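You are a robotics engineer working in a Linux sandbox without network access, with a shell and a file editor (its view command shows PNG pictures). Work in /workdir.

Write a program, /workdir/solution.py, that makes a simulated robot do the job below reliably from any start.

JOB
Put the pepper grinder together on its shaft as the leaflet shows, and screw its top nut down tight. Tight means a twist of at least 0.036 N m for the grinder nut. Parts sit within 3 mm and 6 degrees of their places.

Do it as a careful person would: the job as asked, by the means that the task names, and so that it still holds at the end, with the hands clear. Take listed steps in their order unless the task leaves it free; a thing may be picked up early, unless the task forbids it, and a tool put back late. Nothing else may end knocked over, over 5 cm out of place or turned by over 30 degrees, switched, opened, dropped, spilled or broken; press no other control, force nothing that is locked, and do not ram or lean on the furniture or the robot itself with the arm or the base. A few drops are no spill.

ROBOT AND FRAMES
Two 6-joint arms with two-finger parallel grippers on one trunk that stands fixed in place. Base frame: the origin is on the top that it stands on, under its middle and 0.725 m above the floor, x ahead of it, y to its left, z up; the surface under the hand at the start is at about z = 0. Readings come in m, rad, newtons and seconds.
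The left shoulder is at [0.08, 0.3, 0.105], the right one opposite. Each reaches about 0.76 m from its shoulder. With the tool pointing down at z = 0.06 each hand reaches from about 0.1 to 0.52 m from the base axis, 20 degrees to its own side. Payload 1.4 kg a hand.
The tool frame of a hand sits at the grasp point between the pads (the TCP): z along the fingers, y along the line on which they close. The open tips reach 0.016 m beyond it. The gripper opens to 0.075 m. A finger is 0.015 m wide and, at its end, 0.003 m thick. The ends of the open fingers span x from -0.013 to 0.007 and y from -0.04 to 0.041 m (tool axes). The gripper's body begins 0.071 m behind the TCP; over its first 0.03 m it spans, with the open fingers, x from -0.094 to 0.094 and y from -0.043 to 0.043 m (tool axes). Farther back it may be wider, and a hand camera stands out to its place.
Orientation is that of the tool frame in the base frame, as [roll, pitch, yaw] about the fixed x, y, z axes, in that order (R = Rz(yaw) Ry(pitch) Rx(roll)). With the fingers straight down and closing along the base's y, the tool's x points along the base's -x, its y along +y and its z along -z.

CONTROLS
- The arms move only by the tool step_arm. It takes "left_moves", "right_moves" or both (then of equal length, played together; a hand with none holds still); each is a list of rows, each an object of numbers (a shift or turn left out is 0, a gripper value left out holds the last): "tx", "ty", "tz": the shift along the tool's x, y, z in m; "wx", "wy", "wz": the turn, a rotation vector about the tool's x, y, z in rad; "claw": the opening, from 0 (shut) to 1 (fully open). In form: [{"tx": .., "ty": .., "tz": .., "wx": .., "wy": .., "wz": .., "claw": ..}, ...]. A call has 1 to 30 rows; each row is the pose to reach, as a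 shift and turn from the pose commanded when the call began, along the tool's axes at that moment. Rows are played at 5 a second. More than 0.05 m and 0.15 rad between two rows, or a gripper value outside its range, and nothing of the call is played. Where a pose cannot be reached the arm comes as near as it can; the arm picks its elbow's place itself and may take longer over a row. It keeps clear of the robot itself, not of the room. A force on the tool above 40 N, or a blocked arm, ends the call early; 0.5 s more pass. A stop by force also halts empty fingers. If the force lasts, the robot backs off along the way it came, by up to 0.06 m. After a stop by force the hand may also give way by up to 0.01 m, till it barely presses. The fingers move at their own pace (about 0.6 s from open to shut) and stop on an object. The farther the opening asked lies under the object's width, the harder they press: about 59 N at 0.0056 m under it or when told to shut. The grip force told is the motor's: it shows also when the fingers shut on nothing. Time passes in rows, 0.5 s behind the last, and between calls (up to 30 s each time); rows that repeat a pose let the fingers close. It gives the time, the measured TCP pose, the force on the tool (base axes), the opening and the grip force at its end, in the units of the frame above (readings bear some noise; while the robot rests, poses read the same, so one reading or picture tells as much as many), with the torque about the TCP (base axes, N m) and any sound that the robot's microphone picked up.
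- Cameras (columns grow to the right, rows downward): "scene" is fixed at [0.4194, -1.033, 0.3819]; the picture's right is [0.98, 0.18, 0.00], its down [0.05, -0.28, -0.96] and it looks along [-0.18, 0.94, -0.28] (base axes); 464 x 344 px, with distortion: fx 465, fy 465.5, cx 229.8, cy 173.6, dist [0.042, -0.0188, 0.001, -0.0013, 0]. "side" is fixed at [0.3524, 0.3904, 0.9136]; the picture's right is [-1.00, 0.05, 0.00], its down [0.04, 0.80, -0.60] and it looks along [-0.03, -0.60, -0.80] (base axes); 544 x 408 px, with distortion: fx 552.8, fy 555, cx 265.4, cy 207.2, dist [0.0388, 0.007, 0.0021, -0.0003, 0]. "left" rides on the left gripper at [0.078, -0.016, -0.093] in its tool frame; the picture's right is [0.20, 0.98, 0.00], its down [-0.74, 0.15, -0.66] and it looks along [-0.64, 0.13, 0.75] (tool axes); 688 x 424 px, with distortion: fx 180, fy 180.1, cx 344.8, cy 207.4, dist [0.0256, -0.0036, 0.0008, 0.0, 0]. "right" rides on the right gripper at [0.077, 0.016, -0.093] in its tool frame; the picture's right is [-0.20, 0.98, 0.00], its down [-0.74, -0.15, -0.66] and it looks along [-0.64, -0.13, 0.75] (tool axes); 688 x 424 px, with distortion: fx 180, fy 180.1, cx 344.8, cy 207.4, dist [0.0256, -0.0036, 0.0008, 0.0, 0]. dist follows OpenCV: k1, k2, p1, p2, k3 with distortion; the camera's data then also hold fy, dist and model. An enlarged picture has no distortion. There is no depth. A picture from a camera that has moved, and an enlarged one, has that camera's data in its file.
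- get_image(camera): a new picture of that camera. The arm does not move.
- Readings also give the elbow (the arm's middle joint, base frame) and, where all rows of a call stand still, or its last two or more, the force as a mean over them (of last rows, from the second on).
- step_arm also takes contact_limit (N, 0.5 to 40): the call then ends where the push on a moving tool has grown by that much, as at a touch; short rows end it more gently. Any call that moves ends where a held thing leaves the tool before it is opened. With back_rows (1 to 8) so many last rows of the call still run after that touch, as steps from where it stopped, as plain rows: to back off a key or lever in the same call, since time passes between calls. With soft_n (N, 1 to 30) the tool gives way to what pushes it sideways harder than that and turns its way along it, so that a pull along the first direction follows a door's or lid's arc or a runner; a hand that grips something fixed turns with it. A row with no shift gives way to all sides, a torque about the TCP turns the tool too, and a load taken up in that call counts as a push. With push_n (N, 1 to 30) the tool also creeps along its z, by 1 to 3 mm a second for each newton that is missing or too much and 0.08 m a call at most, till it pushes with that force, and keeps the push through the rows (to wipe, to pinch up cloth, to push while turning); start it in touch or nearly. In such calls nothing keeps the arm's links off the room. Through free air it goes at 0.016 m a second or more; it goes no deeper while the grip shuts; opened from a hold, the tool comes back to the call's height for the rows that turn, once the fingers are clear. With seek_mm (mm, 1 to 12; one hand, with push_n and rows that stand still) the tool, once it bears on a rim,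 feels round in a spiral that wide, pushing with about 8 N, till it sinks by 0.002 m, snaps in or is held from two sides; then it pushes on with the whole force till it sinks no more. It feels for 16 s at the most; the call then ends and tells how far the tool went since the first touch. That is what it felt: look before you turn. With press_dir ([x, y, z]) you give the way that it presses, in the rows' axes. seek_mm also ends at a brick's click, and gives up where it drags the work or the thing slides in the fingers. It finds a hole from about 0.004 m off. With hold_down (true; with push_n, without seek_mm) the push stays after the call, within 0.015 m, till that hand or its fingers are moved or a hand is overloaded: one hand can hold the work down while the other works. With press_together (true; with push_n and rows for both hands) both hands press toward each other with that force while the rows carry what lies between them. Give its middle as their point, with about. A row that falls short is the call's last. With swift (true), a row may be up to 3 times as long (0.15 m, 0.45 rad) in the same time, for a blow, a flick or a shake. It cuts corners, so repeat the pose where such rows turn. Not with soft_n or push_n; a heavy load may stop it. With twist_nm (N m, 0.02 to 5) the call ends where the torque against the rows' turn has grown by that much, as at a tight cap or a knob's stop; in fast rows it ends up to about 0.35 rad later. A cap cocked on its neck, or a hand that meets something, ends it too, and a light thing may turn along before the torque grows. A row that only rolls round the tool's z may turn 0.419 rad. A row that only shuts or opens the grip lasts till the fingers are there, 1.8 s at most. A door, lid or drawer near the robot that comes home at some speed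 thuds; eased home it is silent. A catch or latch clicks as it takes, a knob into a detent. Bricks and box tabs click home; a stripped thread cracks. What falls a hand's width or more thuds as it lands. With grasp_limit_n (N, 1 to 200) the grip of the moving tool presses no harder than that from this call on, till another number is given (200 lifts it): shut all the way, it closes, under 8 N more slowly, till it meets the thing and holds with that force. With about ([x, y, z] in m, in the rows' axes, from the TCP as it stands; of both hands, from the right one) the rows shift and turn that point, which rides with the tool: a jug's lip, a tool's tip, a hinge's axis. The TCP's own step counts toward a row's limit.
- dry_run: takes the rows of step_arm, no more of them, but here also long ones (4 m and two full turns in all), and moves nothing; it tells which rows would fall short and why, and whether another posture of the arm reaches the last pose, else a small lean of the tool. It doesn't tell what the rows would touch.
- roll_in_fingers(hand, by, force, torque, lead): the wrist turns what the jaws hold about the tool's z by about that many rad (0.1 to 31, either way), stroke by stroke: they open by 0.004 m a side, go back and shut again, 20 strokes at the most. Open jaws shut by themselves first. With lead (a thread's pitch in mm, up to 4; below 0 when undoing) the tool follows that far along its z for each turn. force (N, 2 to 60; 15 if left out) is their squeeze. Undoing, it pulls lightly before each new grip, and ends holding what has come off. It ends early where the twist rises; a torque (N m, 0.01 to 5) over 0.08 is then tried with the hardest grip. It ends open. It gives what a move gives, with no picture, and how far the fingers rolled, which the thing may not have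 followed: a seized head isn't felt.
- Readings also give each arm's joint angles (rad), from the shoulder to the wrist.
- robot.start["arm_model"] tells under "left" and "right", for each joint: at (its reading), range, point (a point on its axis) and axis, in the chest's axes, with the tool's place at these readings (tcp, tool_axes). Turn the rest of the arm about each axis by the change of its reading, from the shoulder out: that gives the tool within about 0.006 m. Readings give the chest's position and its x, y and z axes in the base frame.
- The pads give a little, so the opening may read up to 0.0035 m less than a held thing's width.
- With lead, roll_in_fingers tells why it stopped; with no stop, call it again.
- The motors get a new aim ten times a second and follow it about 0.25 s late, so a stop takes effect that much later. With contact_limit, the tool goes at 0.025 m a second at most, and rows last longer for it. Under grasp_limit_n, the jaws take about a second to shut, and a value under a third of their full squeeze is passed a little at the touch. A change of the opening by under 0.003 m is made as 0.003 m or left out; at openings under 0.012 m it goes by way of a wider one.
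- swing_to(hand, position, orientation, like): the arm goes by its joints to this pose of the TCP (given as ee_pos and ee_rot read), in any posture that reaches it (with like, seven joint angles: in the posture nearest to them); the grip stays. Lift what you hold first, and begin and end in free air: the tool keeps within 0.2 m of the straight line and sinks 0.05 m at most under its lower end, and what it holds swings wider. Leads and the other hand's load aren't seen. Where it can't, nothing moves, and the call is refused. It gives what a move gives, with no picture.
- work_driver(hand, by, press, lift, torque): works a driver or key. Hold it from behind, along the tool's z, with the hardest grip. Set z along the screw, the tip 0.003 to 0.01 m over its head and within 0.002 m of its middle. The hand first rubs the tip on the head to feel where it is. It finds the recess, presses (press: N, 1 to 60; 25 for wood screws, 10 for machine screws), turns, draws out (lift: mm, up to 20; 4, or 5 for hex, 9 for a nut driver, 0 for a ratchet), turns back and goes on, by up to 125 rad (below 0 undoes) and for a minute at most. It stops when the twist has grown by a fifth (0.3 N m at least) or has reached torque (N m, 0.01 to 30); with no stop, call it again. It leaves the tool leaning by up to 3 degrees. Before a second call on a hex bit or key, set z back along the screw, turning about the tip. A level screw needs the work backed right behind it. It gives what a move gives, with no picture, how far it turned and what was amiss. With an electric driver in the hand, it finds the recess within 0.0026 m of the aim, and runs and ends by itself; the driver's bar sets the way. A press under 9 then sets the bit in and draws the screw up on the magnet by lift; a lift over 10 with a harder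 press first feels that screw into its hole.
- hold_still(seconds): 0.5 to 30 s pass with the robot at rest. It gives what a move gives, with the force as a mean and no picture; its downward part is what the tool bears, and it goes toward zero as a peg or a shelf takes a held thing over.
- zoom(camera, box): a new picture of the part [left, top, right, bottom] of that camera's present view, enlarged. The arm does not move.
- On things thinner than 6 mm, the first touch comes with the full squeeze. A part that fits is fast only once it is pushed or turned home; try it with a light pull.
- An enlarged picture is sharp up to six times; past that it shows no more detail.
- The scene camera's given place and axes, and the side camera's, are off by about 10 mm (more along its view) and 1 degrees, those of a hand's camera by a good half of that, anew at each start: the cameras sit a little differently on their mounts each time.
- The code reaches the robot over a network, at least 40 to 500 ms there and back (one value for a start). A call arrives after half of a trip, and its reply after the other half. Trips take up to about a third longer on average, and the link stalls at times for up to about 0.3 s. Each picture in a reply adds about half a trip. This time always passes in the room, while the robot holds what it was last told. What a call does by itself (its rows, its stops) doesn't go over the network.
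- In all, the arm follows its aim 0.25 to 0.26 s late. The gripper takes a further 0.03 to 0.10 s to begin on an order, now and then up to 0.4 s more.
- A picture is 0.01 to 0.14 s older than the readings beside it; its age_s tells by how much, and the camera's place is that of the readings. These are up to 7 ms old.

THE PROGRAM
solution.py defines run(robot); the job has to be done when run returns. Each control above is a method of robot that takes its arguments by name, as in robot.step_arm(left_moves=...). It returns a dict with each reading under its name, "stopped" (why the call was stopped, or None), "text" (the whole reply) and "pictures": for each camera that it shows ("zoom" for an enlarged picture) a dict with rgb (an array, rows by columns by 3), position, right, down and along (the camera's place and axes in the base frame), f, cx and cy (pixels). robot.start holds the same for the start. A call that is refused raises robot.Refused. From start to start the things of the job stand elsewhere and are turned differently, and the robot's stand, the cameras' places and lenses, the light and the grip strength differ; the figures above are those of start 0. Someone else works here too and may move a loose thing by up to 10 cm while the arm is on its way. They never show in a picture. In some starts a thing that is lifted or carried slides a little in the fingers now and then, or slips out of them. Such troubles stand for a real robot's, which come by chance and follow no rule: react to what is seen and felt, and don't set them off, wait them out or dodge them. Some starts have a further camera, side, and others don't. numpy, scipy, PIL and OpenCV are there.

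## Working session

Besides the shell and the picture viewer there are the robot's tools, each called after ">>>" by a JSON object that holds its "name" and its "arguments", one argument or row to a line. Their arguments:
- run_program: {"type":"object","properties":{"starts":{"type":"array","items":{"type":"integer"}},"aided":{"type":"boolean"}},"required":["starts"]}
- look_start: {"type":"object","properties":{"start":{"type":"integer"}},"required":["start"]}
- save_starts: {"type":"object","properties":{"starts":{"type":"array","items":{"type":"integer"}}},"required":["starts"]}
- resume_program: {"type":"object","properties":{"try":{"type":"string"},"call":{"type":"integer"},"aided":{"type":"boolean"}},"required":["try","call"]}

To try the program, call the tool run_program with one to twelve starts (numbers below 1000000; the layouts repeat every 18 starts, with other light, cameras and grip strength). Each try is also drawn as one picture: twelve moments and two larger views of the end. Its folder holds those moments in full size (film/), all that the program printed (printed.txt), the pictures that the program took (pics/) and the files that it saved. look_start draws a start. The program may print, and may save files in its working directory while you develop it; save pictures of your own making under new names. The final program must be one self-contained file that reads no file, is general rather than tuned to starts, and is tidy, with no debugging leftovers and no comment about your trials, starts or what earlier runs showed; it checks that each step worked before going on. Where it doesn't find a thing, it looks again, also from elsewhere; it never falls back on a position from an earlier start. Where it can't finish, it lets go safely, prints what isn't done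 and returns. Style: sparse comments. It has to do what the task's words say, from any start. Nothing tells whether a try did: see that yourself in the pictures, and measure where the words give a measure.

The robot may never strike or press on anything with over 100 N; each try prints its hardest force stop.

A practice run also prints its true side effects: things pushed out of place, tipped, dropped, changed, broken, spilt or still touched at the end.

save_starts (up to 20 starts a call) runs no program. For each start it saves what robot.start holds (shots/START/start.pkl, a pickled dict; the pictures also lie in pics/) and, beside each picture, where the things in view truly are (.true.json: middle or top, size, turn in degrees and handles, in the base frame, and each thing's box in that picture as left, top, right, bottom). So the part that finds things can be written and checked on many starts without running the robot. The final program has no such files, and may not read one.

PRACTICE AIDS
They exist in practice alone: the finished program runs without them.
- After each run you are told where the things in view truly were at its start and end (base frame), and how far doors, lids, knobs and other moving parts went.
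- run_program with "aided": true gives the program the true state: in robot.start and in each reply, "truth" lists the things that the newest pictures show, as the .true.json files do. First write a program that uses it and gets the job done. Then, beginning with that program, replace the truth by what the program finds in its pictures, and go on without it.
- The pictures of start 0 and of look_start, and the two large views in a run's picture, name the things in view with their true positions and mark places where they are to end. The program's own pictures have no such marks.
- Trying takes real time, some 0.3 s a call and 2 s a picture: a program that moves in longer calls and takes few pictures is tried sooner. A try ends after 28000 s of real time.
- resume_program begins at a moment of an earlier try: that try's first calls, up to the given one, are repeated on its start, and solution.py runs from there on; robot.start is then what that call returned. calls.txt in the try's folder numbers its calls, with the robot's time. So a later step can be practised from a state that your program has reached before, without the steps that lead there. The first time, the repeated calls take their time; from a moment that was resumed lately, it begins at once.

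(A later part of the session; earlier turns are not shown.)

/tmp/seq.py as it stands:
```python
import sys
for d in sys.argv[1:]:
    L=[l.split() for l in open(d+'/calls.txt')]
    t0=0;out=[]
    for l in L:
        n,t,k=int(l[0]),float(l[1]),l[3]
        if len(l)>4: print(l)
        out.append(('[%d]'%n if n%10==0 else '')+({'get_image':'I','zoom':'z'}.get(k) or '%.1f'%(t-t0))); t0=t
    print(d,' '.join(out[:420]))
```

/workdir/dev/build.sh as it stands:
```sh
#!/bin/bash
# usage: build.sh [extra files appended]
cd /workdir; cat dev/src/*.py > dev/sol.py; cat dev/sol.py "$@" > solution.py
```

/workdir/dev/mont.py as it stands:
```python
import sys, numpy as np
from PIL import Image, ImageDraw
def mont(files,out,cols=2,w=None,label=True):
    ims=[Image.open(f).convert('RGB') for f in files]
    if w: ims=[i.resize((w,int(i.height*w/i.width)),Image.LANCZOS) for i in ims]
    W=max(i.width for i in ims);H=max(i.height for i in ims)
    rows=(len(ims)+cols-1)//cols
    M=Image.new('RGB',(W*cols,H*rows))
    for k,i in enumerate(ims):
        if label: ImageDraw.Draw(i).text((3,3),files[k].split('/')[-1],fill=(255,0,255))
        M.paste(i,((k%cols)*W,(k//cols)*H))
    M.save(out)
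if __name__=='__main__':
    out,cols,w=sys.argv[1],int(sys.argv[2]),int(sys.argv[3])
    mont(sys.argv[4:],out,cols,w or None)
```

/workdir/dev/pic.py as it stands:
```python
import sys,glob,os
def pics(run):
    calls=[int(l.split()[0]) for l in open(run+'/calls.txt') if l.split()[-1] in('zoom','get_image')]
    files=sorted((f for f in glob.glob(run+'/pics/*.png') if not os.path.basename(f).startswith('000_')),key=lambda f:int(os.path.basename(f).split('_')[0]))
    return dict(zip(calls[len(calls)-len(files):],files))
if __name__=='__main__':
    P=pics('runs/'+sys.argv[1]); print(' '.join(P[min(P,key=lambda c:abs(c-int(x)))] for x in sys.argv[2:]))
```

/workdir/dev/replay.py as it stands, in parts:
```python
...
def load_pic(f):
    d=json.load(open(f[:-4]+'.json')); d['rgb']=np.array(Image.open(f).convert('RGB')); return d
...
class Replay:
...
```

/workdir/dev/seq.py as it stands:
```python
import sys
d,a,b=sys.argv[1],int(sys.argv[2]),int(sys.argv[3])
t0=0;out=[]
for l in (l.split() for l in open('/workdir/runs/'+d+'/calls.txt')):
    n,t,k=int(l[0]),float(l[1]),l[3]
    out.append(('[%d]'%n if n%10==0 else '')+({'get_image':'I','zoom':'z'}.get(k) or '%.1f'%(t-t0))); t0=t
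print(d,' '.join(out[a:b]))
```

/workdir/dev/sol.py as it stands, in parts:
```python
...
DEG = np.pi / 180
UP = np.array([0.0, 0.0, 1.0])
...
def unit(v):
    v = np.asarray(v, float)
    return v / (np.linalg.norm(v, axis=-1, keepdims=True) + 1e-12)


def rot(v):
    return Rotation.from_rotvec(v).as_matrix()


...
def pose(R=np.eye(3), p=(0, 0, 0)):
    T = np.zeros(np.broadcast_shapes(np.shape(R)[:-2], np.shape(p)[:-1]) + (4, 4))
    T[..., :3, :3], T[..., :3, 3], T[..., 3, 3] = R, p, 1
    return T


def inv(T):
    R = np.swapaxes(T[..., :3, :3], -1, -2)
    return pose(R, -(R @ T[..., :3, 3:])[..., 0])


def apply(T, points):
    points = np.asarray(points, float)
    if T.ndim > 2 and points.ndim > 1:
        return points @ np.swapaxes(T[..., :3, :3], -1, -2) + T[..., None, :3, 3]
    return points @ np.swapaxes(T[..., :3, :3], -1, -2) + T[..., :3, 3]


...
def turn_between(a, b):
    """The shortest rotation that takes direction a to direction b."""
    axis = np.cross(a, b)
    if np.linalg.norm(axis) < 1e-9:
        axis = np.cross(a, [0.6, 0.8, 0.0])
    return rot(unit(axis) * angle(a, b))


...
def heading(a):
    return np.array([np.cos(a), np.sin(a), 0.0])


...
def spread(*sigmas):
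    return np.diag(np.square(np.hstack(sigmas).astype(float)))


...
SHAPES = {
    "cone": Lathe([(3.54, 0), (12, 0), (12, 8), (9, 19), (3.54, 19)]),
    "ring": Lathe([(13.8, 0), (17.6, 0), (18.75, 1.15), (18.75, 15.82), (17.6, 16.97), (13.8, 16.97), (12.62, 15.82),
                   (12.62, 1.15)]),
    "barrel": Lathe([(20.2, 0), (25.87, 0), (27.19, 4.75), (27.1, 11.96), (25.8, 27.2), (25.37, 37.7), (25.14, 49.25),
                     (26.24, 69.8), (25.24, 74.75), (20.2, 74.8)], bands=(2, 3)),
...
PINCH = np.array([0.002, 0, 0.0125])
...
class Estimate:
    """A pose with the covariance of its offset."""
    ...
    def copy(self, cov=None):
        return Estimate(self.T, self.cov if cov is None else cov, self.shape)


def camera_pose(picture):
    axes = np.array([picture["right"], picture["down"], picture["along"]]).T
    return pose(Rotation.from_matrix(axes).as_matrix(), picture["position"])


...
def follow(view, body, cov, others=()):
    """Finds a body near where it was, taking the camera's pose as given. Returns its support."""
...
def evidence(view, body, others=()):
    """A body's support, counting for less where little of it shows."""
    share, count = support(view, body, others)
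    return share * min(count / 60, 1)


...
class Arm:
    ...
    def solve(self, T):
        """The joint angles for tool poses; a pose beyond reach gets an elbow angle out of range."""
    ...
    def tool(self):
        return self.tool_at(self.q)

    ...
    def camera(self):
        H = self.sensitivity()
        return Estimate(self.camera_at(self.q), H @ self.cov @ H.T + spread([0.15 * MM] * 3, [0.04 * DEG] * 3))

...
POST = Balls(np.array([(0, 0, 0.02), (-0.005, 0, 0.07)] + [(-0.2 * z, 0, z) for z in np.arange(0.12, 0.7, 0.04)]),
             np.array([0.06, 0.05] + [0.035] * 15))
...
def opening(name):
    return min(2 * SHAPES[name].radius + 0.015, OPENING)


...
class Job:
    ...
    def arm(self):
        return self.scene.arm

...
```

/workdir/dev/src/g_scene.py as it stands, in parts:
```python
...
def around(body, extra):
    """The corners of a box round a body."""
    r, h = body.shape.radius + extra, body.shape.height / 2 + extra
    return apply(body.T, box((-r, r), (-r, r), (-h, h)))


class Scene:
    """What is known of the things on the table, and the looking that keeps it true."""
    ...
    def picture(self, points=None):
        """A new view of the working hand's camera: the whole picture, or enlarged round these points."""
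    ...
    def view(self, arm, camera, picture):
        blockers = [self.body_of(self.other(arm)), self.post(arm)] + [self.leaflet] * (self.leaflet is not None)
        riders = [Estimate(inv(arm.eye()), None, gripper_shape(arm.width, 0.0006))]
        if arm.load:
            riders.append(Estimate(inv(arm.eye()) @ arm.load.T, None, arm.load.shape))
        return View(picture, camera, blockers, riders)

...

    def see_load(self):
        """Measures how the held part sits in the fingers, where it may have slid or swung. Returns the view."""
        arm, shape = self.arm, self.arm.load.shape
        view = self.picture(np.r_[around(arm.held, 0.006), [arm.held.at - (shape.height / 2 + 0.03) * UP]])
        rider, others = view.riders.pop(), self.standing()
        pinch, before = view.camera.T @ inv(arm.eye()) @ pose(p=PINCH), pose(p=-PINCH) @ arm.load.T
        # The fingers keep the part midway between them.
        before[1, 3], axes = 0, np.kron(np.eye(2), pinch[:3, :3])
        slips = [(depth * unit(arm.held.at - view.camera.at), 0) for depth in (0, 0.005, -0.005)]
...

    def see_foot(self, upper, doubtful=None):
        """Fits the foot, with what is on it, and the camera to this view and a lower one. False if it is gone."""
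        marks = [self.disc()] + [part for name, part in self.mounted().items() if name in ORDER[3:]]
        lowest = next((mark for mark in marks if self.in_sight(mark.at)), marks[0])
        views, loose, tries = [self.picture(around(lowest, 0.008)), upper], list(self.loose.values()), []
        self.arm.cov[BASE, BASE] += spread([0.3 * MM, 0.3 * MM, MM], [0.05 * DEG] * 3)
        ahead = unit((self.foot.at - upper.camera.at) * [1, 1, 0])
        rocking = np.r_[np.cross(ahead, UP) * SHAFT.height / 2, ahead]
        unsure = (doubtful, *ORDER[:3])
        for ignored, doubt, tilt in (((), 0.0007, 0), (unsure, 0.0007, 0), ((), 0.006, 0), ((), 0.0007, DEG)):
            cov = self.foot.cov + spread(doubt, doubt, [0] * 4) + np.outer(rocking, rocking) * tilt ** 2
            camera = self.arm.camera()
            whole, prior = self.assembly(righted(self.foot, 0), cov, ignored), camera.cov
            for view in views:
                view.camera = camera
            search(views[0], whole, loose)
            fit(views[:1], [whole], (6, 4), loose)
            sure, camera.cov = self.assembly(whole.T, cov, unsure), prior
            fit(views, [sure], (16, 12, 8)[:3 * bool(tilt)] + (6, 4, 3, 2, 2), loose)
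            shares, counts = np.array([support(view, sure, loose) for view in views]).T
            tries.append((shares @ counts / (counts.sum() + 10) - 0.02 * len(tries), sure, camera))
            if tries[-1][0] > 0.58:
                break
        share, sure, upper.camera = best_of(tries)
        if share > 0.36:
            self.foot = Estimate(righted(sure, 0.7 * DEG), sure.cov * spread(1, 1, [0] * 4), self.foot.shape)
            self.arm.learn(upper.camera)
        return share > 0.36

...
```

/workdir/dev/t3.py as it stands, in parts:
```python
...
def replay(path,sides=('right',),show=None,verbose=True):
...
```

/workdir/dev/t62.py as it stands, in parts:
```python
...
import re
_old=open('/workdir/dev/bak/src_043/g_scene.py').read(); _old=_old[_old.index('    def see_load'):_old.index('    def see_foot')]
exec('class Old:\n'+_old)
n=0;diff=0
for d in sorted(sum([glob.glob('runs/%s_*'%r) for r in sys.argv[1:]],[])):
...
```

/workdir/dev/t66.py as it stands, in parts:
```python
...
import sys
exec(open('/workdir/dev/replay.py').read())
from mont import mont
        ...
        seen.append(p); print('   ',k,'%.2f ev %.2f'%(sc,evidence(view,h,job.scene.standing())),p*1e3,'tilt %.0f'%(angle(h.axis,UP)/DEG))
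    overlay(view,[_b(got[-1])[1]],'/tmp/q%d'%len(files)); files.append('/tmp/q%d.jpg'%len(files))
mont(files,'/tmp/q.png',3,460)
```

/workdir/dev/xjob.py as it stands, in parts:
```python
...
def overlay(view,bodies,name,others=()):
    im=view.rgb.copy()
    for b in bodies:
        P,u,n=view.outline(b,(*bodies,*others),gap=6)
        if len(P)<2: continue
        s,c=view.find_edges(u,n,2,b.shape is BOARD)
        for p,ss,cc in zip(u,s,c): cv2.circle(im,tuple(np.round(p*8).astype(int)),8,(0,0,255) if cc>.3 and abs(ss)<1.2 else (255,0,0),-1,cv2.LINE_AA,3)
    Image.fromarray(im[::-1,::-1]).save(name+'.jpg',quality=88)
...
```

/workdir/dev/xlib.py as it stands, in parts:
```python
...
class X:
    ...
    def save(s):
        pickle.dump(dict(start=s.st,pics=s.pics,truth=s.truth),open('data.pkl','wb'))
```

View /tmp/s.png

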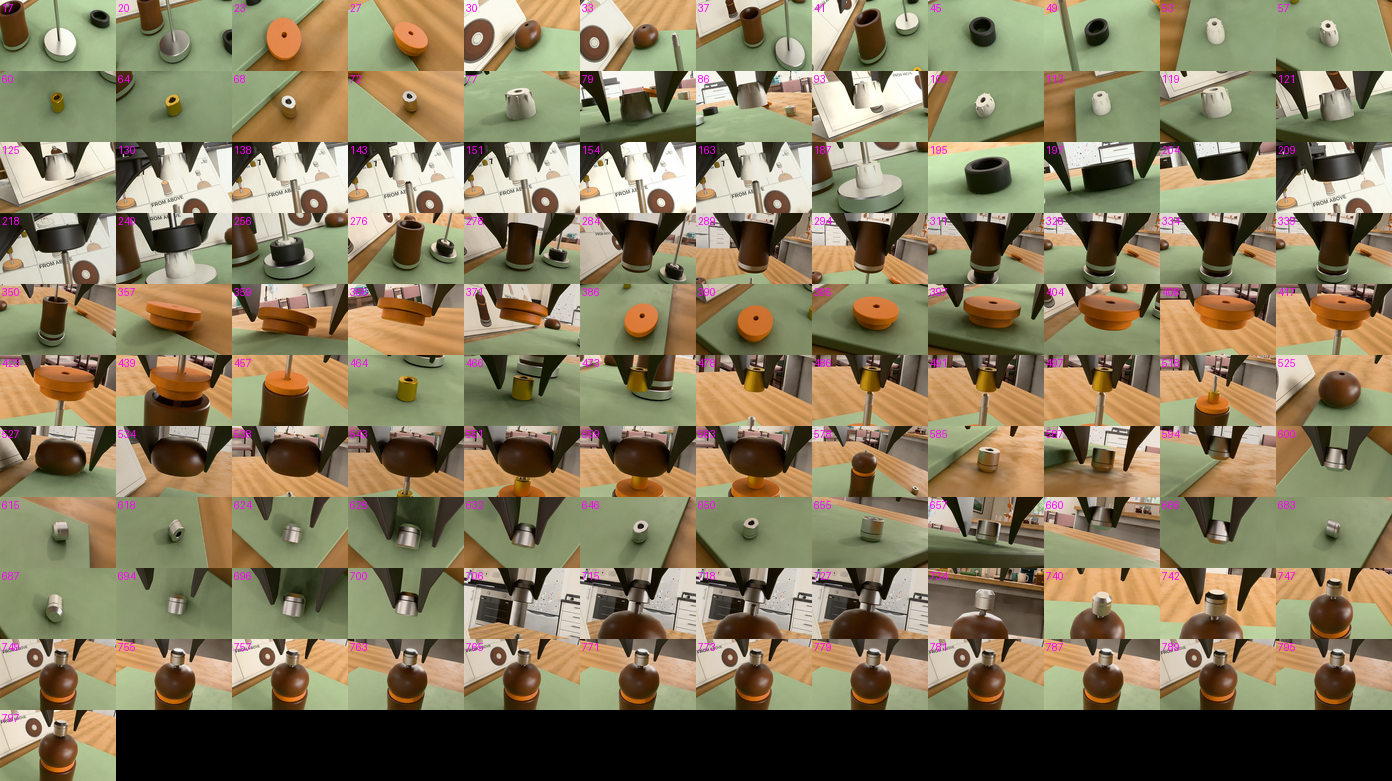

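```bash
cd /workdir; cat > dev/some.py <<'EOF'
import sys; sys.path.insert(0,'/workdir/dev')
from pic import pics
from PIL import Image,ImageDraw
P=pics('/workdir/runs/'+sys.argv[1]); C=[int(c) for c in sys.argv[2:]]
w=460;h=int(w*.62); cols=3; M=Image.new('RGB',(cols*w,h*((len(C)+cols-1)//cols)))
for k,c in enumerate(C):
    i=Image.open(P[c]).convert('RGB').rotate(180).resize((w,h),Image.LANCZOS); ImageDraw.Draw(i).text((2,2),str(c),fill=(255,0,255)); M.paste(i,(k%cols*w,k//cols*h))
M.save('/tmp/s.png')
EOF
python dev/some.py 045_start1039 79 86 93 626 632 700; sed -n '630,640p' runs/045_start1039/calls.txt | cut -c1-200
```

```text
630 801.7 s step_arm
631 803.2 s step_arm
632 803.3 s zoom
633 808.4 s step_arm
634 810.2 s step_arm
635 812.2 s step_arm
636 813.4 s step_arm
637 814.5 s step_arm
638 815.5 s step_arm
639 817.0 s step_arm
640 821.9 s step_arm
```

View /tmp/s.png

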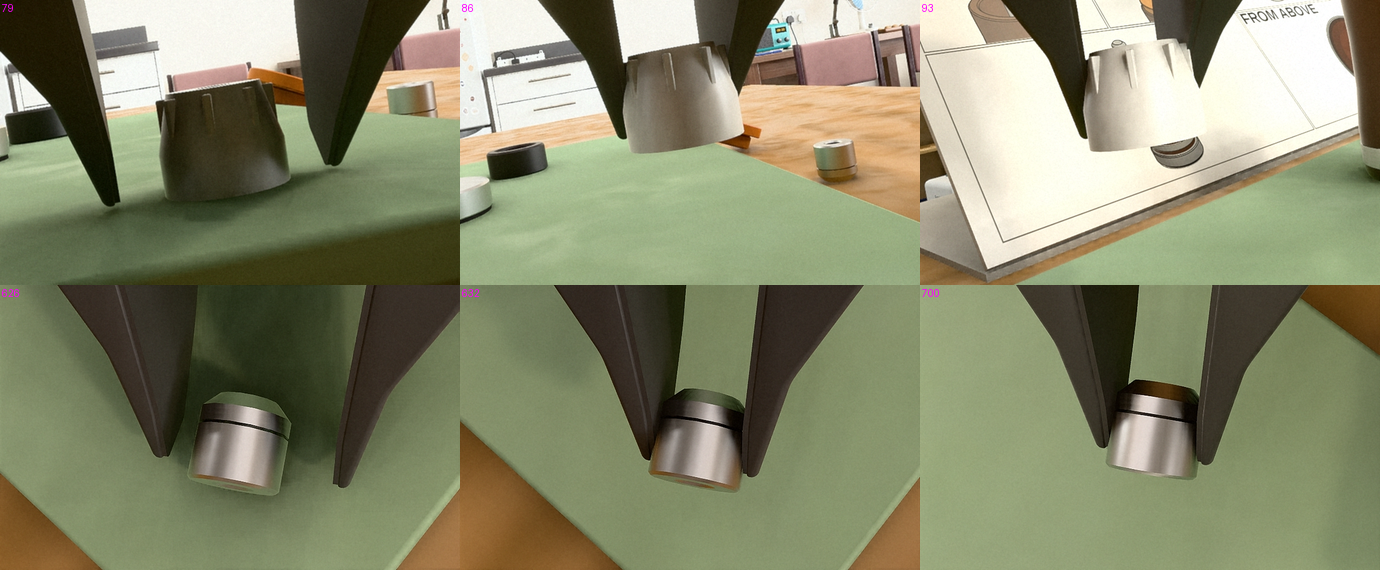

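```bash
cd /workdir; bash dev/build.sh dev/xjob.py dev/xrun.py
```

```text
(no output)
```

>>> {"name": "run_program", "arguments": {
  "starts": [1039],
  "aided": true
}}

```text
start 1039: the program ran to its end; ended at 1220 s after 865 calls; force stops 0; side effects: none; picture: runs/046_start1039/film.png
truly, at the start (base frame, m): grinding cone middle [0.278, -0.021, 0.022], turned 29.0 degrees; grinding ring middle [0.551, 0.035, 0.021], turned -104.0 degrees; grinder barrel middle [0.407, 0.148, 0.05], turned -142.0 degrees; shaft guide middle [0.537, -0.102, 0.015], turned -146.0 degrees; drive collar middle [0.338, 0.07, 0.02], turned 36.0 degrees; grinder head middle [0.633, 0.189, 0.028], turned -112.0 degrees; grinder nut middle [0.411, -0.118, 0.009], turned -132.0 degrees; grinder leaflet middle [0.486, 0.346, 0.133], turned -1.0 degrees; grinder foot middle [0.45, 0.07, 0.08], turned 0.0 degrees; grinder board middle [0.45, 0.06, 0.006], turned 0.0 degrees
truly, at the end (base frame, m): grinding cone middle [0.47, 0.071, 0.036], turned 40.0 degrees; grinding ring middle [0.47, 0.07, 0.035], turned -80.0 degrees; grinder barrel middle [0.47, 0.069, 0.063], turned 151.0 degrees; shaft guide middle [0.47, 0.07, 0.1], turned 135.0 degrees; drive collar middle [0.47, 0.071, 0.116], turned -42.0 degrees; grinder head middle [0.47, 0.071, 0.123], turned 170.0 degrees; grinder nut middle [0.47, 0.071, 0.147], turned 86.0 degrees; grinder leaflet middle [0.486, 0.346, 0.133], turned -1.0 degrees; grinder foot middle [0.47, 0.071, 0.08], turned -29.0 degrees; grinder board middle [0.45, 0.06, 0.006], turned 0.0 degrees
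Setback: the guide is not where it was
The grinder is put together and its nut is tight.
```

```bash
cd /workdir; bash dev/build.sh; cmp solution.py dev/bak/solution_044.py; d=$(ls -d runs/*_start1039 | tail -1); echo $d; grep -vE "watch|look|== step" $d/log.txt | cut -c1-170 | head -90
```

```text
runs/046_start1039
  20   found foot [450.1   65.77  80.  ] tilt 0 err [ 0.02 -0.76 -0.  ] | truth [0.45, 0.07, 0.08] y0.0 t0 share 0.67
  27   found guide [ 537.95 -105.21   15.24] tilt 25 err [ 0.08 -0.14  0.24] | truth [0.537, -0.102, 0.015] y-146.0 t25 share 0.69
  33   found head [635.91 188.24  27.4 ] tilt 0 err [ 3.38  1.88 -0.6 ] | truth [0.633, 0.189, 0.028] y-112.0 t0 share 0.68
  41   found barrel [407.22 144.64  49.4 ] tilt 0 err [ 0.5   0.31 -0.6 ] | truth [0.407, 0.148, 0.05] y-142.0 t0 share 0.77
  49   found ring [552.78  32.02  20.48] tilt 0 err [ 1.54  0.03 -0.51] | truth [0.551, 0.035, 0.021] y-104.0 t0 share 0.74
  57   found cone [278.37 -24.47  21.5 ] tilt 0 err [-0.13  0.8  -0.5 ] | truth [0.278, -0.021, 0.022] y29.0 t0 share 0.70
  64   found collar [338.27  66.51  19.95] tilt 0 err [ 0.19  0.5  -0.05] | truth [0.338, 0.07, 0.02] y36.0 t0 share 0.73
  72   found nut [ 412.65 -121.81    8.2 ] tilt 180 err [ 0.7  -0.16 -0.8 ] | truth [0.411, -0.118, 0.009] y-132.0 t180 share 0.69
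  72   grip right lean 45
  77   track cone 0.76 moved [-1.3 -0.8 -0.2] err [-1.4 -0.  -0.7]
  79   track cone 0.67 moved [ 1.8 -1.3 -0.6] err [ 0.4 -1.4 -1.3]
  84   closed 21.0 33 N 
  86    load 0.68/1 d[ 0.2 -1.4 -0.8] 0.6deg
  86   mount score 0.00 lean 47 slide 0
  86   rest (array([370.53, -31.85,  21.5 ]), array([0., 0., 1.]))
  97   exact off [1.7 2.  0.3] [ 0.8 -0.7 -0.2] lift -13.7 F [2.1, 3.9, 3.7]
 112   found cone [369.6  -26.72  21.5 ] tilt 0 err [ 0.09  0.13 -0.5 ] | truth [0.369, -0.023, 0.022] y-6.0 t0 share 0.71
 112   grip right lean 45
 117   track cone 0.78 moved [ 0.5 -0.2 -0.3] err [ 0.6 -0.1 -0.8]
 119   track cone 0.76 moved [ 0.8 -0.9  0.2] err [ 1.4 -1.  -0.6]
 124   closed 22.9 32 N 
 126    load 0.82/1 d[-0.1  0.1 -0.2] 1.2deg
 126   mount score 0.47 lean 47 slide 7
 151   probe off [-0.7 -0.5  0.4] [-0.1  0.1  0. ] lift 117.8 F [1.8, 2.2, 1.6]
 172    foot 0.73/593 0.70/729 d[1.5 0.1] cam[-0.9  0.7  0.4]
 172   measure cone above 0.0 beside 0.1 aslant 0.2 [0.6] | truth [0.453, 0.071, 0.036] y71.0 t0 foot [0.452, 0.07, 0.08] y3.0 t0
 172   grip right lean 45
 179   track ring 0.73 moved [-1.5  0.2  0. ] err [ 0.1  0.2 -0.5]
 181   track ring 0.66 moved [-0.  -0.6 -0.8] err [ 0.  -0.4 -1.3]
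 186   closed 36.5 33 N 
 188    load 0.73/1 d[ 0.3 -0.9 -0.9] 0.1deg
 188   mount score 0.40 lean 45 slide 7
 202   probe off [-0.4  0.2 -0.1] [0. 0. 0.] lift 117.4 F [3.7, 2.7, 0.8]
 225   probe off [-0.6 -0.1  2.5] [-0.  -0.1  0. ] lift 17.0 F [-0.7, 0.4, 1.4]
 233   probe off [-0.3 -1.3 -0.3] [0.  0.1 0.1] lift 14.2 F [1.2, 1.2, 1.0]
 245    foot 0.76/604 0.76/647 d[0.6 0. ] cam[-0.3  0.2  0.1]
 245   measure ring above -0.0 beside 1.5 aslant 0.1 [0.65, 0.15] | truth [0.451, 0.071, 0.035] y-48.0 t0 foot [0.453, 0.071, 0.08] y4.0 t0
 261   grip left lean 38
 265   track barrel 0.81 moved [-0.6 -0.6 -0.3] err [-0.1 -0.3 -0.9]
 267   track barrel 0.82 moved [ 0.8  1.8 -0.4] err [ 0.7  1.5 -1.3]
 272   closed 50.6 30 N 
 274    load 0.85/1 d[-0.   0.4 -0.5] 0.4deg
 274   mount score 0.99 lean 37 slide 0
 301   probe off [-0.1  1.  -0.6] [0.2 0.2 0.2] lift 116.8 F [2.1, -2.5, 2.0]
 324   probe off [ 1.2 -0.5  3.8] [-0.2 -0.4  0. ] lift 16.3 F [0.0, -1.1, 3.3]
 334   probe off [-0.5  0.6  1. ] [-0.   0.  -0.2] lift 13.4 F [-0.1, 0.7, 1.0]
 343   probe off [-0.1 -0.3  1.8] [ 0. -0.  0.] lift 1.8 F [0.7, 0.3, 0.5]
 353    foot 0.79/436 0.78/304 d[0.6 0.4] cam[-0.5 -0.1  0.3]
 353   measure barrel above 0.1 beside 0.3 aslant 0.3 [0.77, 0.3] | truth [0.453, 0.07, 0.064] y-176.0 t0 foot [0.453, 0.071, 0.08] y4.0 t0
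 353   grip left lean 60
 359   track guide 0.70 moved [ 0.5  0.2 -0.3] err [-0.5  0.1 -0. ]
 361   track guide 0.63 moved [ 1.3  1.3 -0.2] err [ 0.8  1.3 -0.3]
 366   closed 46.4 33 N 
 368    load 0.64/27 d[-1.4  0.6 -0.6] 0.4deg
 368   mount score 0.00 lean 60 slide 0
 368   rest (array([269.73, 143.69,  22.18]), array([ 0.03, -0.13,  0.99]))
 374    load 0.63/27 d[-0. -0. -0.] 0.1deg
 393   found guide [271.99 142.93  19.95] tilt 0 err [-0.74 -0.78 -0.05] | truth [0.273, 0.148, 0.02] y-174.0 t0 share 0.78
 393   grip left lean 38
 398 !! trouble <run_path>.Trouble: the guide is not where it was width 62.4 shares [0.01, 0.01] None | truth [0.366, 0.169, 0.02] y-172.0 t0
       clock: 520.3 | left_ee_pos: [0.2491, 0.1374, 0.0862] | left_ee_rot: [-3.075, 0.669, -3.098] | left_force: [-0.4, 0.2, -0.2] | left_wrist_torque: [0.01, -0.02, 0.02
 413   found guide [365.26 165.31  19.95] tilt 0 err [-0.37  0.18 -0.05] | truth [0.366, 0.169, 0.02] y-172.0 t0 share 0.79
 413   grip left lean 38
 419   track guide 0.73 moved [-1.  -0.1 -0.1] err [-1.3  0.1 -0.2]
 421   track guide 0.77 moved [ 0.2  1.7 -0. ] err [-1.2  1.8 -0.2]
 426   closed 46.2 32 N 
 428    load 0.73/1 d[ 0.3 -0.3 -0.4] 0.0deg
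 428   mount score 0.97 lean 37 slide 2
 458   probe off [0.3 0.4 0.5] [0.1 0.  0.2] lift 52.0 F [3.1, -1.6, 1.0]
 472   probe off [0.4 0.5 1.6] [-0.  -0.1  0.1] lift 6.4 F [1.3, -0.2, 0.4]
 483    foot 0.81/369 0.78/75 d[ 0.9 -0.3] cam[-0.4  0.4  0.3]
 483   measure guide above 0.3 beside 0.7 aslant 0.2 [0.79, 0.79] | truth [0.453, 0.07, 0.1] y167.0 t0 foot [0.453, 0.071, 0.08] y4.0 t0
 483   grip left lean 38
 488   track collar 0.77 moved [-1.1 -0.3  0.1] err [-0.9  0.2  0.1]
 490   track collar 0.78 moved [-0.   1.7 -0.1] err [-0.9  2.   0. ]
 495   closed 14.9 33 N 
 497    load 0.73/1 d[-0.2 -0.3 -0.3] 0.2deg
 497   mount score 0.97 lean 38 slide 2
 529   probe off [-0.6 -1.   0.8] [ 0.   0.1 -0.2] lift 36.4 F [0.7, -0.3, 1.2]
 538    foot 0.80/314 0.67/365 d[ 0.3 -0.4] cam[ 0.3  1.  -0.7]
 538   measure collar above -0.3 beside 1.4 aslant 0.9 [0.71, 0.27] | truth [0.453, 0.071, 0.116] y-9.0 t0 foot [0.453, 0.071, 0.08] y4.0 t0
 538   grip left lean 38
 544   track head 0.76 moved [-2.7 -2.2 -0.1] err [ 0.7 -0.3 -0.7]
 546   track head 0.80 moved [-0.4  1.  -0.1] err [ 0.3  0.7 -0.9]
 551   closed 50.2 33 N 
 553    load 0.81/1 d[ 0.4 -1.2 -0.3] 0.0deg
 553   mount score 0.99 lean 38 slide 0
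 572   probe off [-0.2 -0.5  2.1] [-0.1 -0.1 -0.1] lift 37.7 F [-2.2, 0.6, -1.3]
 584   probe off [ 2.3 -2.2  2.7] [-0.2 -0.4 -0.1] lift 22.2 F [-0.6, 0.3, 2.6]
 596   probe off [-0.2  1.4  0.2] [-0.  -0.   0.1] lift 19.7 F [2.2, -1.2, 0.8]
```

```bash
cd /workdir; d=runs/046_start1039; grep -vE "look|== step" $d/log.txt | awk '$1>600' | cut -c1-160 | head -60;  grep -E "^ *(8[6-9]|9[0-9]|13[0-9]|14[0-9]) " $d/log.txt | cut -c1-160; python dev/seq.py 046_start1039 76 100
```

```text
       clock: 520.3 | left_ee_pos: [0.2491, 0.1374, 0.0862] | left_ee_rot: [-3.075, 0.669, -3.098] | left_force: [-0.4, 0.2, -0.2] | left_wrist_torque: [0.01, -
 604   watch [ 0.2  0.4 18.1] true [ 0.  0. 19.] tilt [0.1 0.1] 1 load 0.85/1 d[-0.  0.  0.] 0.1deg foot 0.78/351 0.65/355 d[ 0.2 -0.1] cam[-0.1  0.  -0.1]
 605   probe off [ 0.2  0.1 -0. ] [ 0.1  0.3 -0. ] lift 11.3 F [-0.8, 1.1, 0.5]
 612    foot 0.81/314 0.61/177 d[0.7 0.3] cam[-0.6 -0.1  1.2]
 612   measure head above 0.7 beside 0.6 aslant 0.9 [0.8, 0.32, 0.13, 0.17] | truth [0.453, 0.07, 0.124] y-157.0 t0 foot [0.453, 0.07, 0.08] y4.0 t0
 612   grip left lean -135
 618   track nut 0.72 moved [-2.2 -0.7 -0.1] err [-1.5 -0.8 -0.9]
 620   track nut 0.69 moved [ 0.2  0.7 -0.3] err [-1.3 -0.1 -1.1]
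 625   closed 17.0 31 N 
 627    load 0.72/19 d[-1.1 -0.7  1.2] 3.5deg
 627   mount score 0.00 lean -131 slide 0
 627   rest (array([269.62, 165.69,  22.21]), array([-0.8 , -0.46, -0.38]))
 633    load 0.74/1 d[ 0.2 -0.  -0.2] 0.0deg
 638   exact off [ 0.8 -0.4  0.5] [-0.1 -0.1 -0. ] lift -124.9 F [-1.9, 0.1, -0.9]
 655   found nut [275.38 165.22  20.9 ] tilt 90 err [-1.25 -0.5  -0.1 ] | truth [0.277, 0.17, 0.021] y-62.0 t90 share 0.62
 655   grip left lean 52
 661   track nut 0.48 moved [-0.1  1.9  0.7] err [-1.3  1.4  0.6]
 663   track nut 0.63 moved [ 1.3 -0.7 -0.6] err [-0.1  0.6  0.1]
 668   closed 17.0 31 N 
 670    load 0.68/1 d[-0.6 -0.5  0.2] 0.4deg
 670   mount score 0.44 lean 53 slide 0
 677   watch [ 2.2  0.6 28.3] true [ 1.  1. 28.] tilt [-0.3 -0.1] 0 load 0.71/1 d[ 1.3 -0.1  1.6] 0.5deg foot 0.71/387 0.31/92 d[-0.1 -0.5] cam[ 0.6 -0.6 -0.2]
 686   watch [-1.3  0.4 10.5] true [-2.  1. 10.] tilt [-0.5  0.1] 0 load 0.70/1 d[ 0. -0. -0.] 0.0deg foot 0.33/90 0.40/269 0.65/80 0.57/279 0.33/90 0.39/268 0.
 688   probe off [0.8 0.1 1.3] [ 0.1 -0.2 -0.3] lift 5.4 F [0.7, -1.1, 3.5]
 691   not allowed: gaps [133. 118. 221.  58.  58. 121. 208. 357.  72. 105. 107.  49.  42.  27.  11. 124.  13.] [133. 117. 205.  48.  48. 121. 208. 357.  62. 10
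 695    foot 0.61/443 0.79/228 d[0.8 0.1] cam[ 0.6 -0.2 -0. ]
 695   measure nut above 5.4 beside 0.2 aslant 0.6 [0.69, 0.69] | truth [0.454, 0.07, 0.153] y28.0 t0 foot [0.454, 0.07, 0.08] y2.0 t0
 695   grip left lean 38
 700   track nut 0.73 moved [ 0.9  0.3 -0.2] err [ 1.2 -0.1 -0.2]
 702   track nut 0.79 moved [ 0.6  1.1 -0.8] err [ 1.8  1.1 -1. ]
 707   nut gap 5.30 [0.76, 0.76] | nut z0.153 rel 26 foot [0.454, 0.07] y2.0 t0
 709   nut gap 5.04 [0.7, 0.71] | nut z0.153 rel 26 foot [0.454, 0.07] y2.0 t0
 713   turn {'twist_nm': 0.2} rows 21 hand 121  pinch moved [-0.4 -0.4 -0.6] | nut z0.153 rel -94 foot [0.454, 0.071] y1.0 t0
 715   nut gap 5.15 [0.78, 0.78] | nut z0.153 rel -94 foot [0.454, 0.071] y1.0 t0
 717   nut gap 4.79 [0.66, 0.68] | nut z0.153 rel -94 foot [0.454, 0.071] y1.0 t0
 721   turn {'twist_nm': 0.2} rows 21 hand 120  pinch moved [ 1.5  1.5 -0.3] | nut z0.152 rel 146 foot [0.454, 0.071] y1.0 t0
 723   nut gap 4.84 [0.78, 0.77] | nut z0.152 rel 146 foot [0.454, 0.071] y1.0 t0
 725   nut gap 4.38 [0.69, 0.68] | nut z0.152 rel 146 foot [0.454, 0.071] y1.0 t0
 729   turn {'twist_nm': 0.2} rows 21 hand 120  pinch moved [ 0.6  0.6 -0.6] | nut z0.152 rel 27 foot [0.455, 0.071] y0.0 t0
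 731   nut gap 4.50 [0.78, 0.76] | nut z0.152 rel 27 foot [0.454, 0.071] y0.0 t0
 733   nut gap 4.08 [0.7, 0.7] | nut z0.152 rel 27 foot [0.454, 0.071] y0.0 t0
 737   turn {'twist_nm': 0.2} rows 21 hand 120  pinch moved [-0.2 -0.5 -0.4] | nut z0.152 rel -93 foot [0.455, 0.071] y0.0 t0
 739   nut gap 4.15 [0.79, 0.75] | nut z0.152 rel -93 foot [0.455, 0.071] y0.0 t0
 741   nut gap 3.73 [0.66, 0.69] | nut z0.152 rel -93 foot [0.455, 0.071] y0.0 t0
 745   turn {'twist_nm': 0.2} rows 21 hand 120  pinch moved [ 1.   0.9 -0.6] | nut z0.151 rel 147 foot [0.455, 0.071] y0.0 t0
 747   nut gap 3.74 [0.75, 0.74] | nut z0.151 rel 147 foot [0.455, 0.071] y0.0 t0
 749   nut gap 3.38 [0.69, 0.75] | nut z0.151 rel 147 foot [0.455, 0.071] y0.0 t0
 752   turn {'twist_nm': 0.2} rows 22 hand 126  pinch moved [ 0.4 -1.1 -1.1] | nut z0.151 rel 21 foot [0.455, 0.071] y-1.0 t0
 754   nut gap 3.44 [0.8, 0.76] | nut z0.151 rel 21 foot [0.455, 0.071] y-1.0 t0
 756   nut gap 3.02 [0.7, 0.7] | nut z0.151 rel 21 foot [0.455, 0.071] y-1.0 t0
 758   turn {'twist_nm': 0.2} rows 21 hand 120  pinch moved [-0.2 -2.4 -0.8] | nut z0.151 rel -98 foot [0.455, 0.071] y-2.0 t0
 760   nut gap 3.22 [0.81, 0.78] | nut z0.151 rel -98 foot [0.455, 0.071] y-2.0 t0
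 762   nut gap 2.68 [0.7, 0.72] | nut z0.151 rel -98 foot [0.455, 0.071] y-2.0 t0
 764   turn {'twist_nm': 0.2} rows 21 hand 120  pinch moved [ 0.8  0.3 -0.6] | nut z0.15 rel 141 foot [0.456, 0.071] y-2.0 t0
 766   nut gap 2.78 [0.78, 0.74] | nut z0.15 rel 141 foot [0.456, 0.071] y-2.0 t0
 768   nut gap 2.40 [0.69, 0.7] | nut z0.15 rel 141 foot [0.456, 0.071] y-2.0 t0
 772   turn {'twist_nm': 0.2} rows 21 hand 120  pinch moved [ 1.9  1.2 -0.5] | nut z0.15 rel 22 foot [0.456, 0.071] y-3.0 t0
 774   nut gap 2.52 [0.78, 0.75] | nut z0.15 rel 22 foot [0.456, 0.071] y-3.0 t0
 776   nut gap 2.11 [0.71, 0.7] | nut z0.15 rel 22 foot [0.456, 0.071] y-3.0 t0
 779   turn {'twist_nm': 0.2} rows 21 hand 120  pinch moved [ 0.3 -1.4 -1. ] | nut z0.15 rel -97 foot [0.457, 0.071] y-5.0 t0
  86    load 0.68/1 d[ 0.2 -1.4 -0.8] 0.6deg
  86 == step cone right load missing [] clock 141 real 175 cpu 46
  86   mount score 0.00 lean 47 slide 0
  86   rest (array([370.53, -31.85,  21.5 ]), array([0., 0., 1.]))
  97   exact off [1.7 2.  0.3] [ 0.8 -0.7 -0.2] lift -13.7 F [2.1, 3.9, 3.7]
 132   watch [ -1.6  -2.9 144.7] true [ -1.  -2. 144.] tilt [ 1.3 -0.3] 1 load 0.50/27 d[ 0.6  0.2 -1.1] 1.2deg foot 0.76/500 0.60/64 d[0.5 0.6] cam[-1.  -0.2  
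 141   watch [  0.9  -0.5 121.3] true [  1.   0. 121.] tilt [-0.6  0.5] 1 load 0.55/27 d[-0.3 -0.   0.6] 1.1deg foot 0.73/569 0.79/96 d[-0.4  0.4] cam[ 0.7 -0.5
 149   watch [ -0.1   0.6 124.6] true [  0.   1. 124.] tilt [-0.3  0.2] 1 load 0.54/27 d[-0.1 -0.   0.1] 0.1deg foot 0.71/547 0.75/128 d[0.2 0. ] cam[-0.2 -0.  
046_start1039 z 2.5 z [80]1.4 1.0 1.0 1.1 1.5 1.4 z 2.4 1.7 1.0 [90]1.5 I z 4.2 1.0 1.1 1.0 1.0 1.1 1.0 [100]1.5
```

```bash
cd /workdir; grep -n "def find_fingers" -A 26 dev/src/e_arm.py; grep -n "def eye" -B1 -A 5 dev/src/e_arm.py; ls shots | tr '\n' ' '; cat dev/show.py
```

```text
128:    def find_fingers(self, picture):
129-        """Corrects the camera's mount, once, by where a picture shows the open fingers clearly."""
130-        if self.wanted is None:
131-            return
132-        view, sight = View(picture, Estimate(self.eye())), unit(self.mount[:3, 3])
133-        tries = [Estimate(pose(p=depth * sight), None, gripper_shape(self.width)) for depth in np.arange(-3, 4) * 0.005]
134-        shares = [follow(view, fingers, spread([0.005] * 3, [1e-4] * 3)) for fingers in tries]
135-        if max(shares) < self.wanted:
136-            self.wanted -= 0.05
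137-            return
138-        fingers, self.wanted = tries[np.argmax(shares)], None
139-        self.correct(MOUNT.start, -fingers.at, 4 * fingers.cov[:3, :3] + spread([0.3 * MM] * 3))
140-
141-    def correct(self, first, change, noise):
142-        """Takes in a measured change of some of the errors, from the first one on."""
143-        k = slice(first, first + len(change))
144-        gain = self.cov[:, k] @ np.linalg.inv(self.cov[k, k] + noise)
145-        self.errors = self.errors + gain @ change
146-        self.cov = self.cov - gain @ self.cov[k]
147-
148-    def take(self, reply):
149-        """Takes over the readings of a reply."""
150-        turn = Rotation.from_euler("xyz", reply[self.side + "_ee_rot"]).as_matrix()
151-        self.reading = pose(turn, reply[self.side + "_ee_pos"])
152-        self.width = reply[self.side + "_width"]
153-        q = self.solve(self.reading)
154-        if self.q is not None:
94-
95:    def eye(self, errors=None):
96-        """The true pose of the camera in the tool's frame."""
97-        return nudged(np.eye(4), (self.errors if errors is None else errors)[MOUNT]) @ self.mount
98-
99-    def camera_at(self, q, errors=None):
100-        return self.tool_at(q, errors) @ self.eye(errors)
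0 1 10 1030 11 12 13 14 15 16 17 18 19 2 20 21 22 23 24 25 26 27 28 29 3 30 31 32 33 34 35 36 37 38 39 4 40 41 42 43 44 45 46 47 48 49 5 50 51 52 53 54 55 56 57 58 59 6 60 61 62 63 64 65 66 67 68 69 7 70 71 72 73 74 75 76 77 8 85 9 92 96 def run(robot):
    s = robot.start
    print("stopped:", s["stopped"])
    print("\n".join(l for l in s["text"].split("\n") if not l.startswith(("left", "chest")))[:900])
    for t in s.get("truth", []):
        if t["name"] == "grinder foot" or t["centre"][2] > .06 and t["name"].split()[-1] not in ("leaflet", "lever"):
            print({k: t[k] for k in ("name", "centre", "tilt") if k in t})
```

>>> {"name": "save_starts", "arguments": {
  "starts": [1039]
}}

```text
shots/1039: start.pkl, pics/000_scene.true.json, pics/000_right.true.json, pics/000_left.true.json, pics/000_side.true.json
```

```bash
cd /workdir; cat > dev/t68.py <<'EOF'
exec(open('/workdir/dev/replay.py').read())
from mont import mont
_old=open('/workdir/dev/bak/src_043/g_scene.py').read(); _old=_old[_old.index('    def see_load'):_old.index('    def see_foot')]
exec('class Old:\n'+_old)
R=Replay('046_start1039'); P=pics('/workdir/runs/045_start1039'); ev=max(e['call'] for e in R.events if e['kind']=='watch'); files=[]; _b=best_of
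for name,k,c0,c1,axis,w in (('cone',0,79,86,UP,.021),('guide',1,359,366,None,.0464),('nut',1,587,594,-UP,.017),('nut',1,626,632,'lie',.017),('nut',1,657,660,-UP,.017)):
    job=R.job(ev); s=job.scene; s.robot.P=P; s.standing=lambda *a:[]; s.arm=arm=s.arms[k]; s.body_of=lambda a:Estimate(pose(p=[0,0,-5]),None,POST); s.post=s.body_of; s.leaflet=None
    def at(call):
        s.robot.n=call-1; arm.reading=camera_pose(load_pic(P[call]))@inv(arm.mount); arm.q=arm.solve(arm.reading)
    at(c0); arm.load=None; arm.width=opening(name)
    if axis is None: axes=[rot(.43*heading(a))@UP for a in np.arange(0,6.2,.5)]
    elif isinstance(axis,str): axes=[unit(-arm.tool[:3,0]*[1,1,0]),unit(arm.tool[:3,0]*[1,1,0])]
    else: axes=[axis]
    T=[]
    for a in axes:
        at(c0); part=Estimate(pose(turn_between(UP,a),apply(arm.tool,PINCH)),None,SHAPES[name]); v=s.picture(around(part,.008))
        follow(v,part,spread([.004]*3,[6*DEG]*3)); T.append((follow(v,part,spread([.0015]*3,[3*DEG]*3)),part))
    sh,part=_b(T); T0=inv(arm.tool)@part.T; print(name,c0,'track %.2f'%sh,(T0[:3,3]-PINCH)*1e3)
    for f in (Old.see_load,Scene.see_load):
        got=[]
        def best_of(t): got.append(t); return _b(t)
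        at(c1); arm.width=w; arm.load=Estimate(T0.copy(),None,part.shape)
        try: view=f(s)
        except Trouble as e: print('   trouble',np.sort([t[0] for t in got[-1]])[-4:]); continue
        r=view.riders.pop(); h=Estimate(view.camera.T@r.T,None,part.shape); print('  ',c1,'score %.2f/%d ev %.2f'%(_b(got[-1])[0],len(got[-1]),evidence(view,h)),(arm.load.at-PINCH)*1e3,arm.load.axis)
    overlay(view,[h],'/tmp/q%d'%c1); files.append('/tmp/q%d.jpg'%c1)
mont(files,'/tmp/q.png',3,460)
EOF
python dev/t68.py
```

```text
cone 79 track 0.78 [-4.32 -1.24  1.84]
   86 score 0.54/14 ev 0.56 [-4.62 -1.54  1.51] [-0.73  0.02 -0.69]
   86 score 0.52/14 ev 0.55 [-5.06  0.55  2.05] [-0.73  0.02 -0.69]
guide 359 track 0.54 [2.92 3.16 1.31]
   366 score 0.49/14 ev 0.62 [ 7.39 -0.31  2.47] [-0.87 -0.01 -0.5 ]
   366 score 0.55/14 ev 0.62 [ 7.4  -0.3   2.46] [-0.87 -0.01 -0.5 ]
nut 587 track 0.70 [-2.48  1.03  2.69]
   594 score 0.65/1 ev 0.71 [-1.04  0.06  0.36] [0.74 0.   0.67]
   594 score 0.66/1 ev 0.71 [-1.03  0.06  0.34] [0.74 0.   0.67]
nut 626 track 0.61 [ 0.16  1.89 -0.06]
   632 score 0.52/14 ev 0.60 [ 0.08 -0.3  -0.26] [-0.86 -0.02 -0.52]
   632 score 0.58/14 ev 0.60 [ 0.08 -0.29 -0.26] [-0.86 -0.02 -0.52]
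nut 657 track 0.70 [-0.21  0.18 -0.19]
   660 score 0.65/1 ev 0.68 [ 0.98 -0.26 -0.57] [0.79 0.   0.61]
   660 score 0.66/1 ev 0.68 [ 0.98 -0.26 -0.56] [0.79 0.   0.61]
```

```bash
cd /workdir; ls runs/046_start1039/*.pkl | head -20 | xargs -n1 basename | tr '\n' ' '; python - <<'EOF'
import pickle
print([(e['kind'],e['call']) for e in pickle.load(open('/workdir/runs/046_start1039/data.pkl','rb'))['events']][:24])
EOF
sed -n 60,80p dev/xrun.py | cut -c1-250
```

```text
data.pkl ev_0076.pkl ev_0078.pkl ev_0116.pkl ev_0118.pkl ev_0130.pkl ev_0139.pkl ev_0147.pkl ev_0169.pkl ev_0178.pkl ev_0180.pkl ev_0192.pkl ev_0196.pkl ev_0216.pkl ev_0225.pkl ev_0230.pkl ev_0242.pkl ev_0264.pkl ev_0266.pkl ev_0278.pkl [('track', 76), ('track', 78), ('track', 116), ('track', 118), ('watch', 130), ('watch', 139), ('watch', 147), ('measure', 169), ('track', 178), ('track', 180), ('watch', 192), ('watch', 196), ('watch', 216), ('watch', 225), ('watch', 230), ('measure', 242), ('track', 264), ('track', 266), ('watch', 278), ('watch', 284), ('watch', 292), ('watch', 315), ('watch', 324), ('watch', 329)]
wrap(Job,'step',before=_step)
def _insp(s,r,c,name,point):
    new=[n for n in c if n not in s.missing()]
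    for n in new:
        e=s.foot if n=='foot' else s.loose[n]; L('  found',n,e.at*1e3,'tilt %.0f'%(angle(e.axis,UP)/DEG),'err',(e.at-mine(n))*1e3,'| truth',tr(n),'share %.2f'%(LAST['rec'][n] if n!='foot' else LAST['share']))
    if not new: L('  nothing for',name,point*1e3,'truth at',mine(name)*1e3)
wrap(Scene,'inspect',_insp,lambda s,*a:s.missing())
def _look(s,r,c):
    d=offset(s.arm.camera_at(s.arm.q),c)
    if np.linalg.norm(d[:3])>.003 or np.linalg.norm(d[3:])>.6*DEG or float(LAST['board'][:4])<.5: L('  look',LAST['board'],d*[1e3,1e3,1e3,57,57,57])
wrap(Scene,'look',_look,lambda s:s.arm.camera_at(s.arm.q))
wrap(Job,'choose',lambda s,g,c,*a:L('  grip',s.arm.side,'lean %.0f'%((np.arctan2(g[2,0],g[2,2])%(2*np.pi)-np.pi)/DEG)))
wrap(Planner,'choose_mount',lambda s,r,c,arm:L('  mount score %.2f lean %.0f slide %.0f'%(r[0],(np.arctan2(r[1][2,0],r[1][2,2])%(2*np.pi)-np.pi)/DEG,r[2]*1e3)))
wrap(Planner,'choose_rest',lambda s,r,c,arm:L('  rest',None if r is None else (r[:3,3]*1e3,r[:3,2])))
wrap(Job,'track',lambda s,r,c,n,p,d:(close_event(),L('  track',n,'%.2f'%LAST['share'],'moved',np.round((p.at-c)*1e3,1),'err',np.round((p.at-mine(n))*1e3,1))),lambda s,n,p,d:(event('track',name=n,T=p.T,doubt=d),p.at.copy())[1])
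wrap(Job,'close_on',lambda s,r,c,n,f:L('  closed %.1f'%(s.arm.width*1e3),'%.0f N'%CTX['robot'].last[s.arm.side+'_finger_force'],rel() if f>36 else '') if f>25 else 0)
def _sl(s,r,c):
    LAST['load']='load %.2f/%d d%s %.1fdeg'%(max(LAST['shares']),len(LAST['shares']),np.round((s.arm.load.at-c[:3,3])*1e3,1),angle(s.arm.load.axis,c[:3,2])/DEG)
    if not LAST.get('watching'): L('  ',LAST['load'])
wrap(Scene,'see_load',_sl,lambda s:(LAST.update(shares=[]),s.arm.load.T.copy())[1])
def _sf(s,r,c,*a,**k):
```

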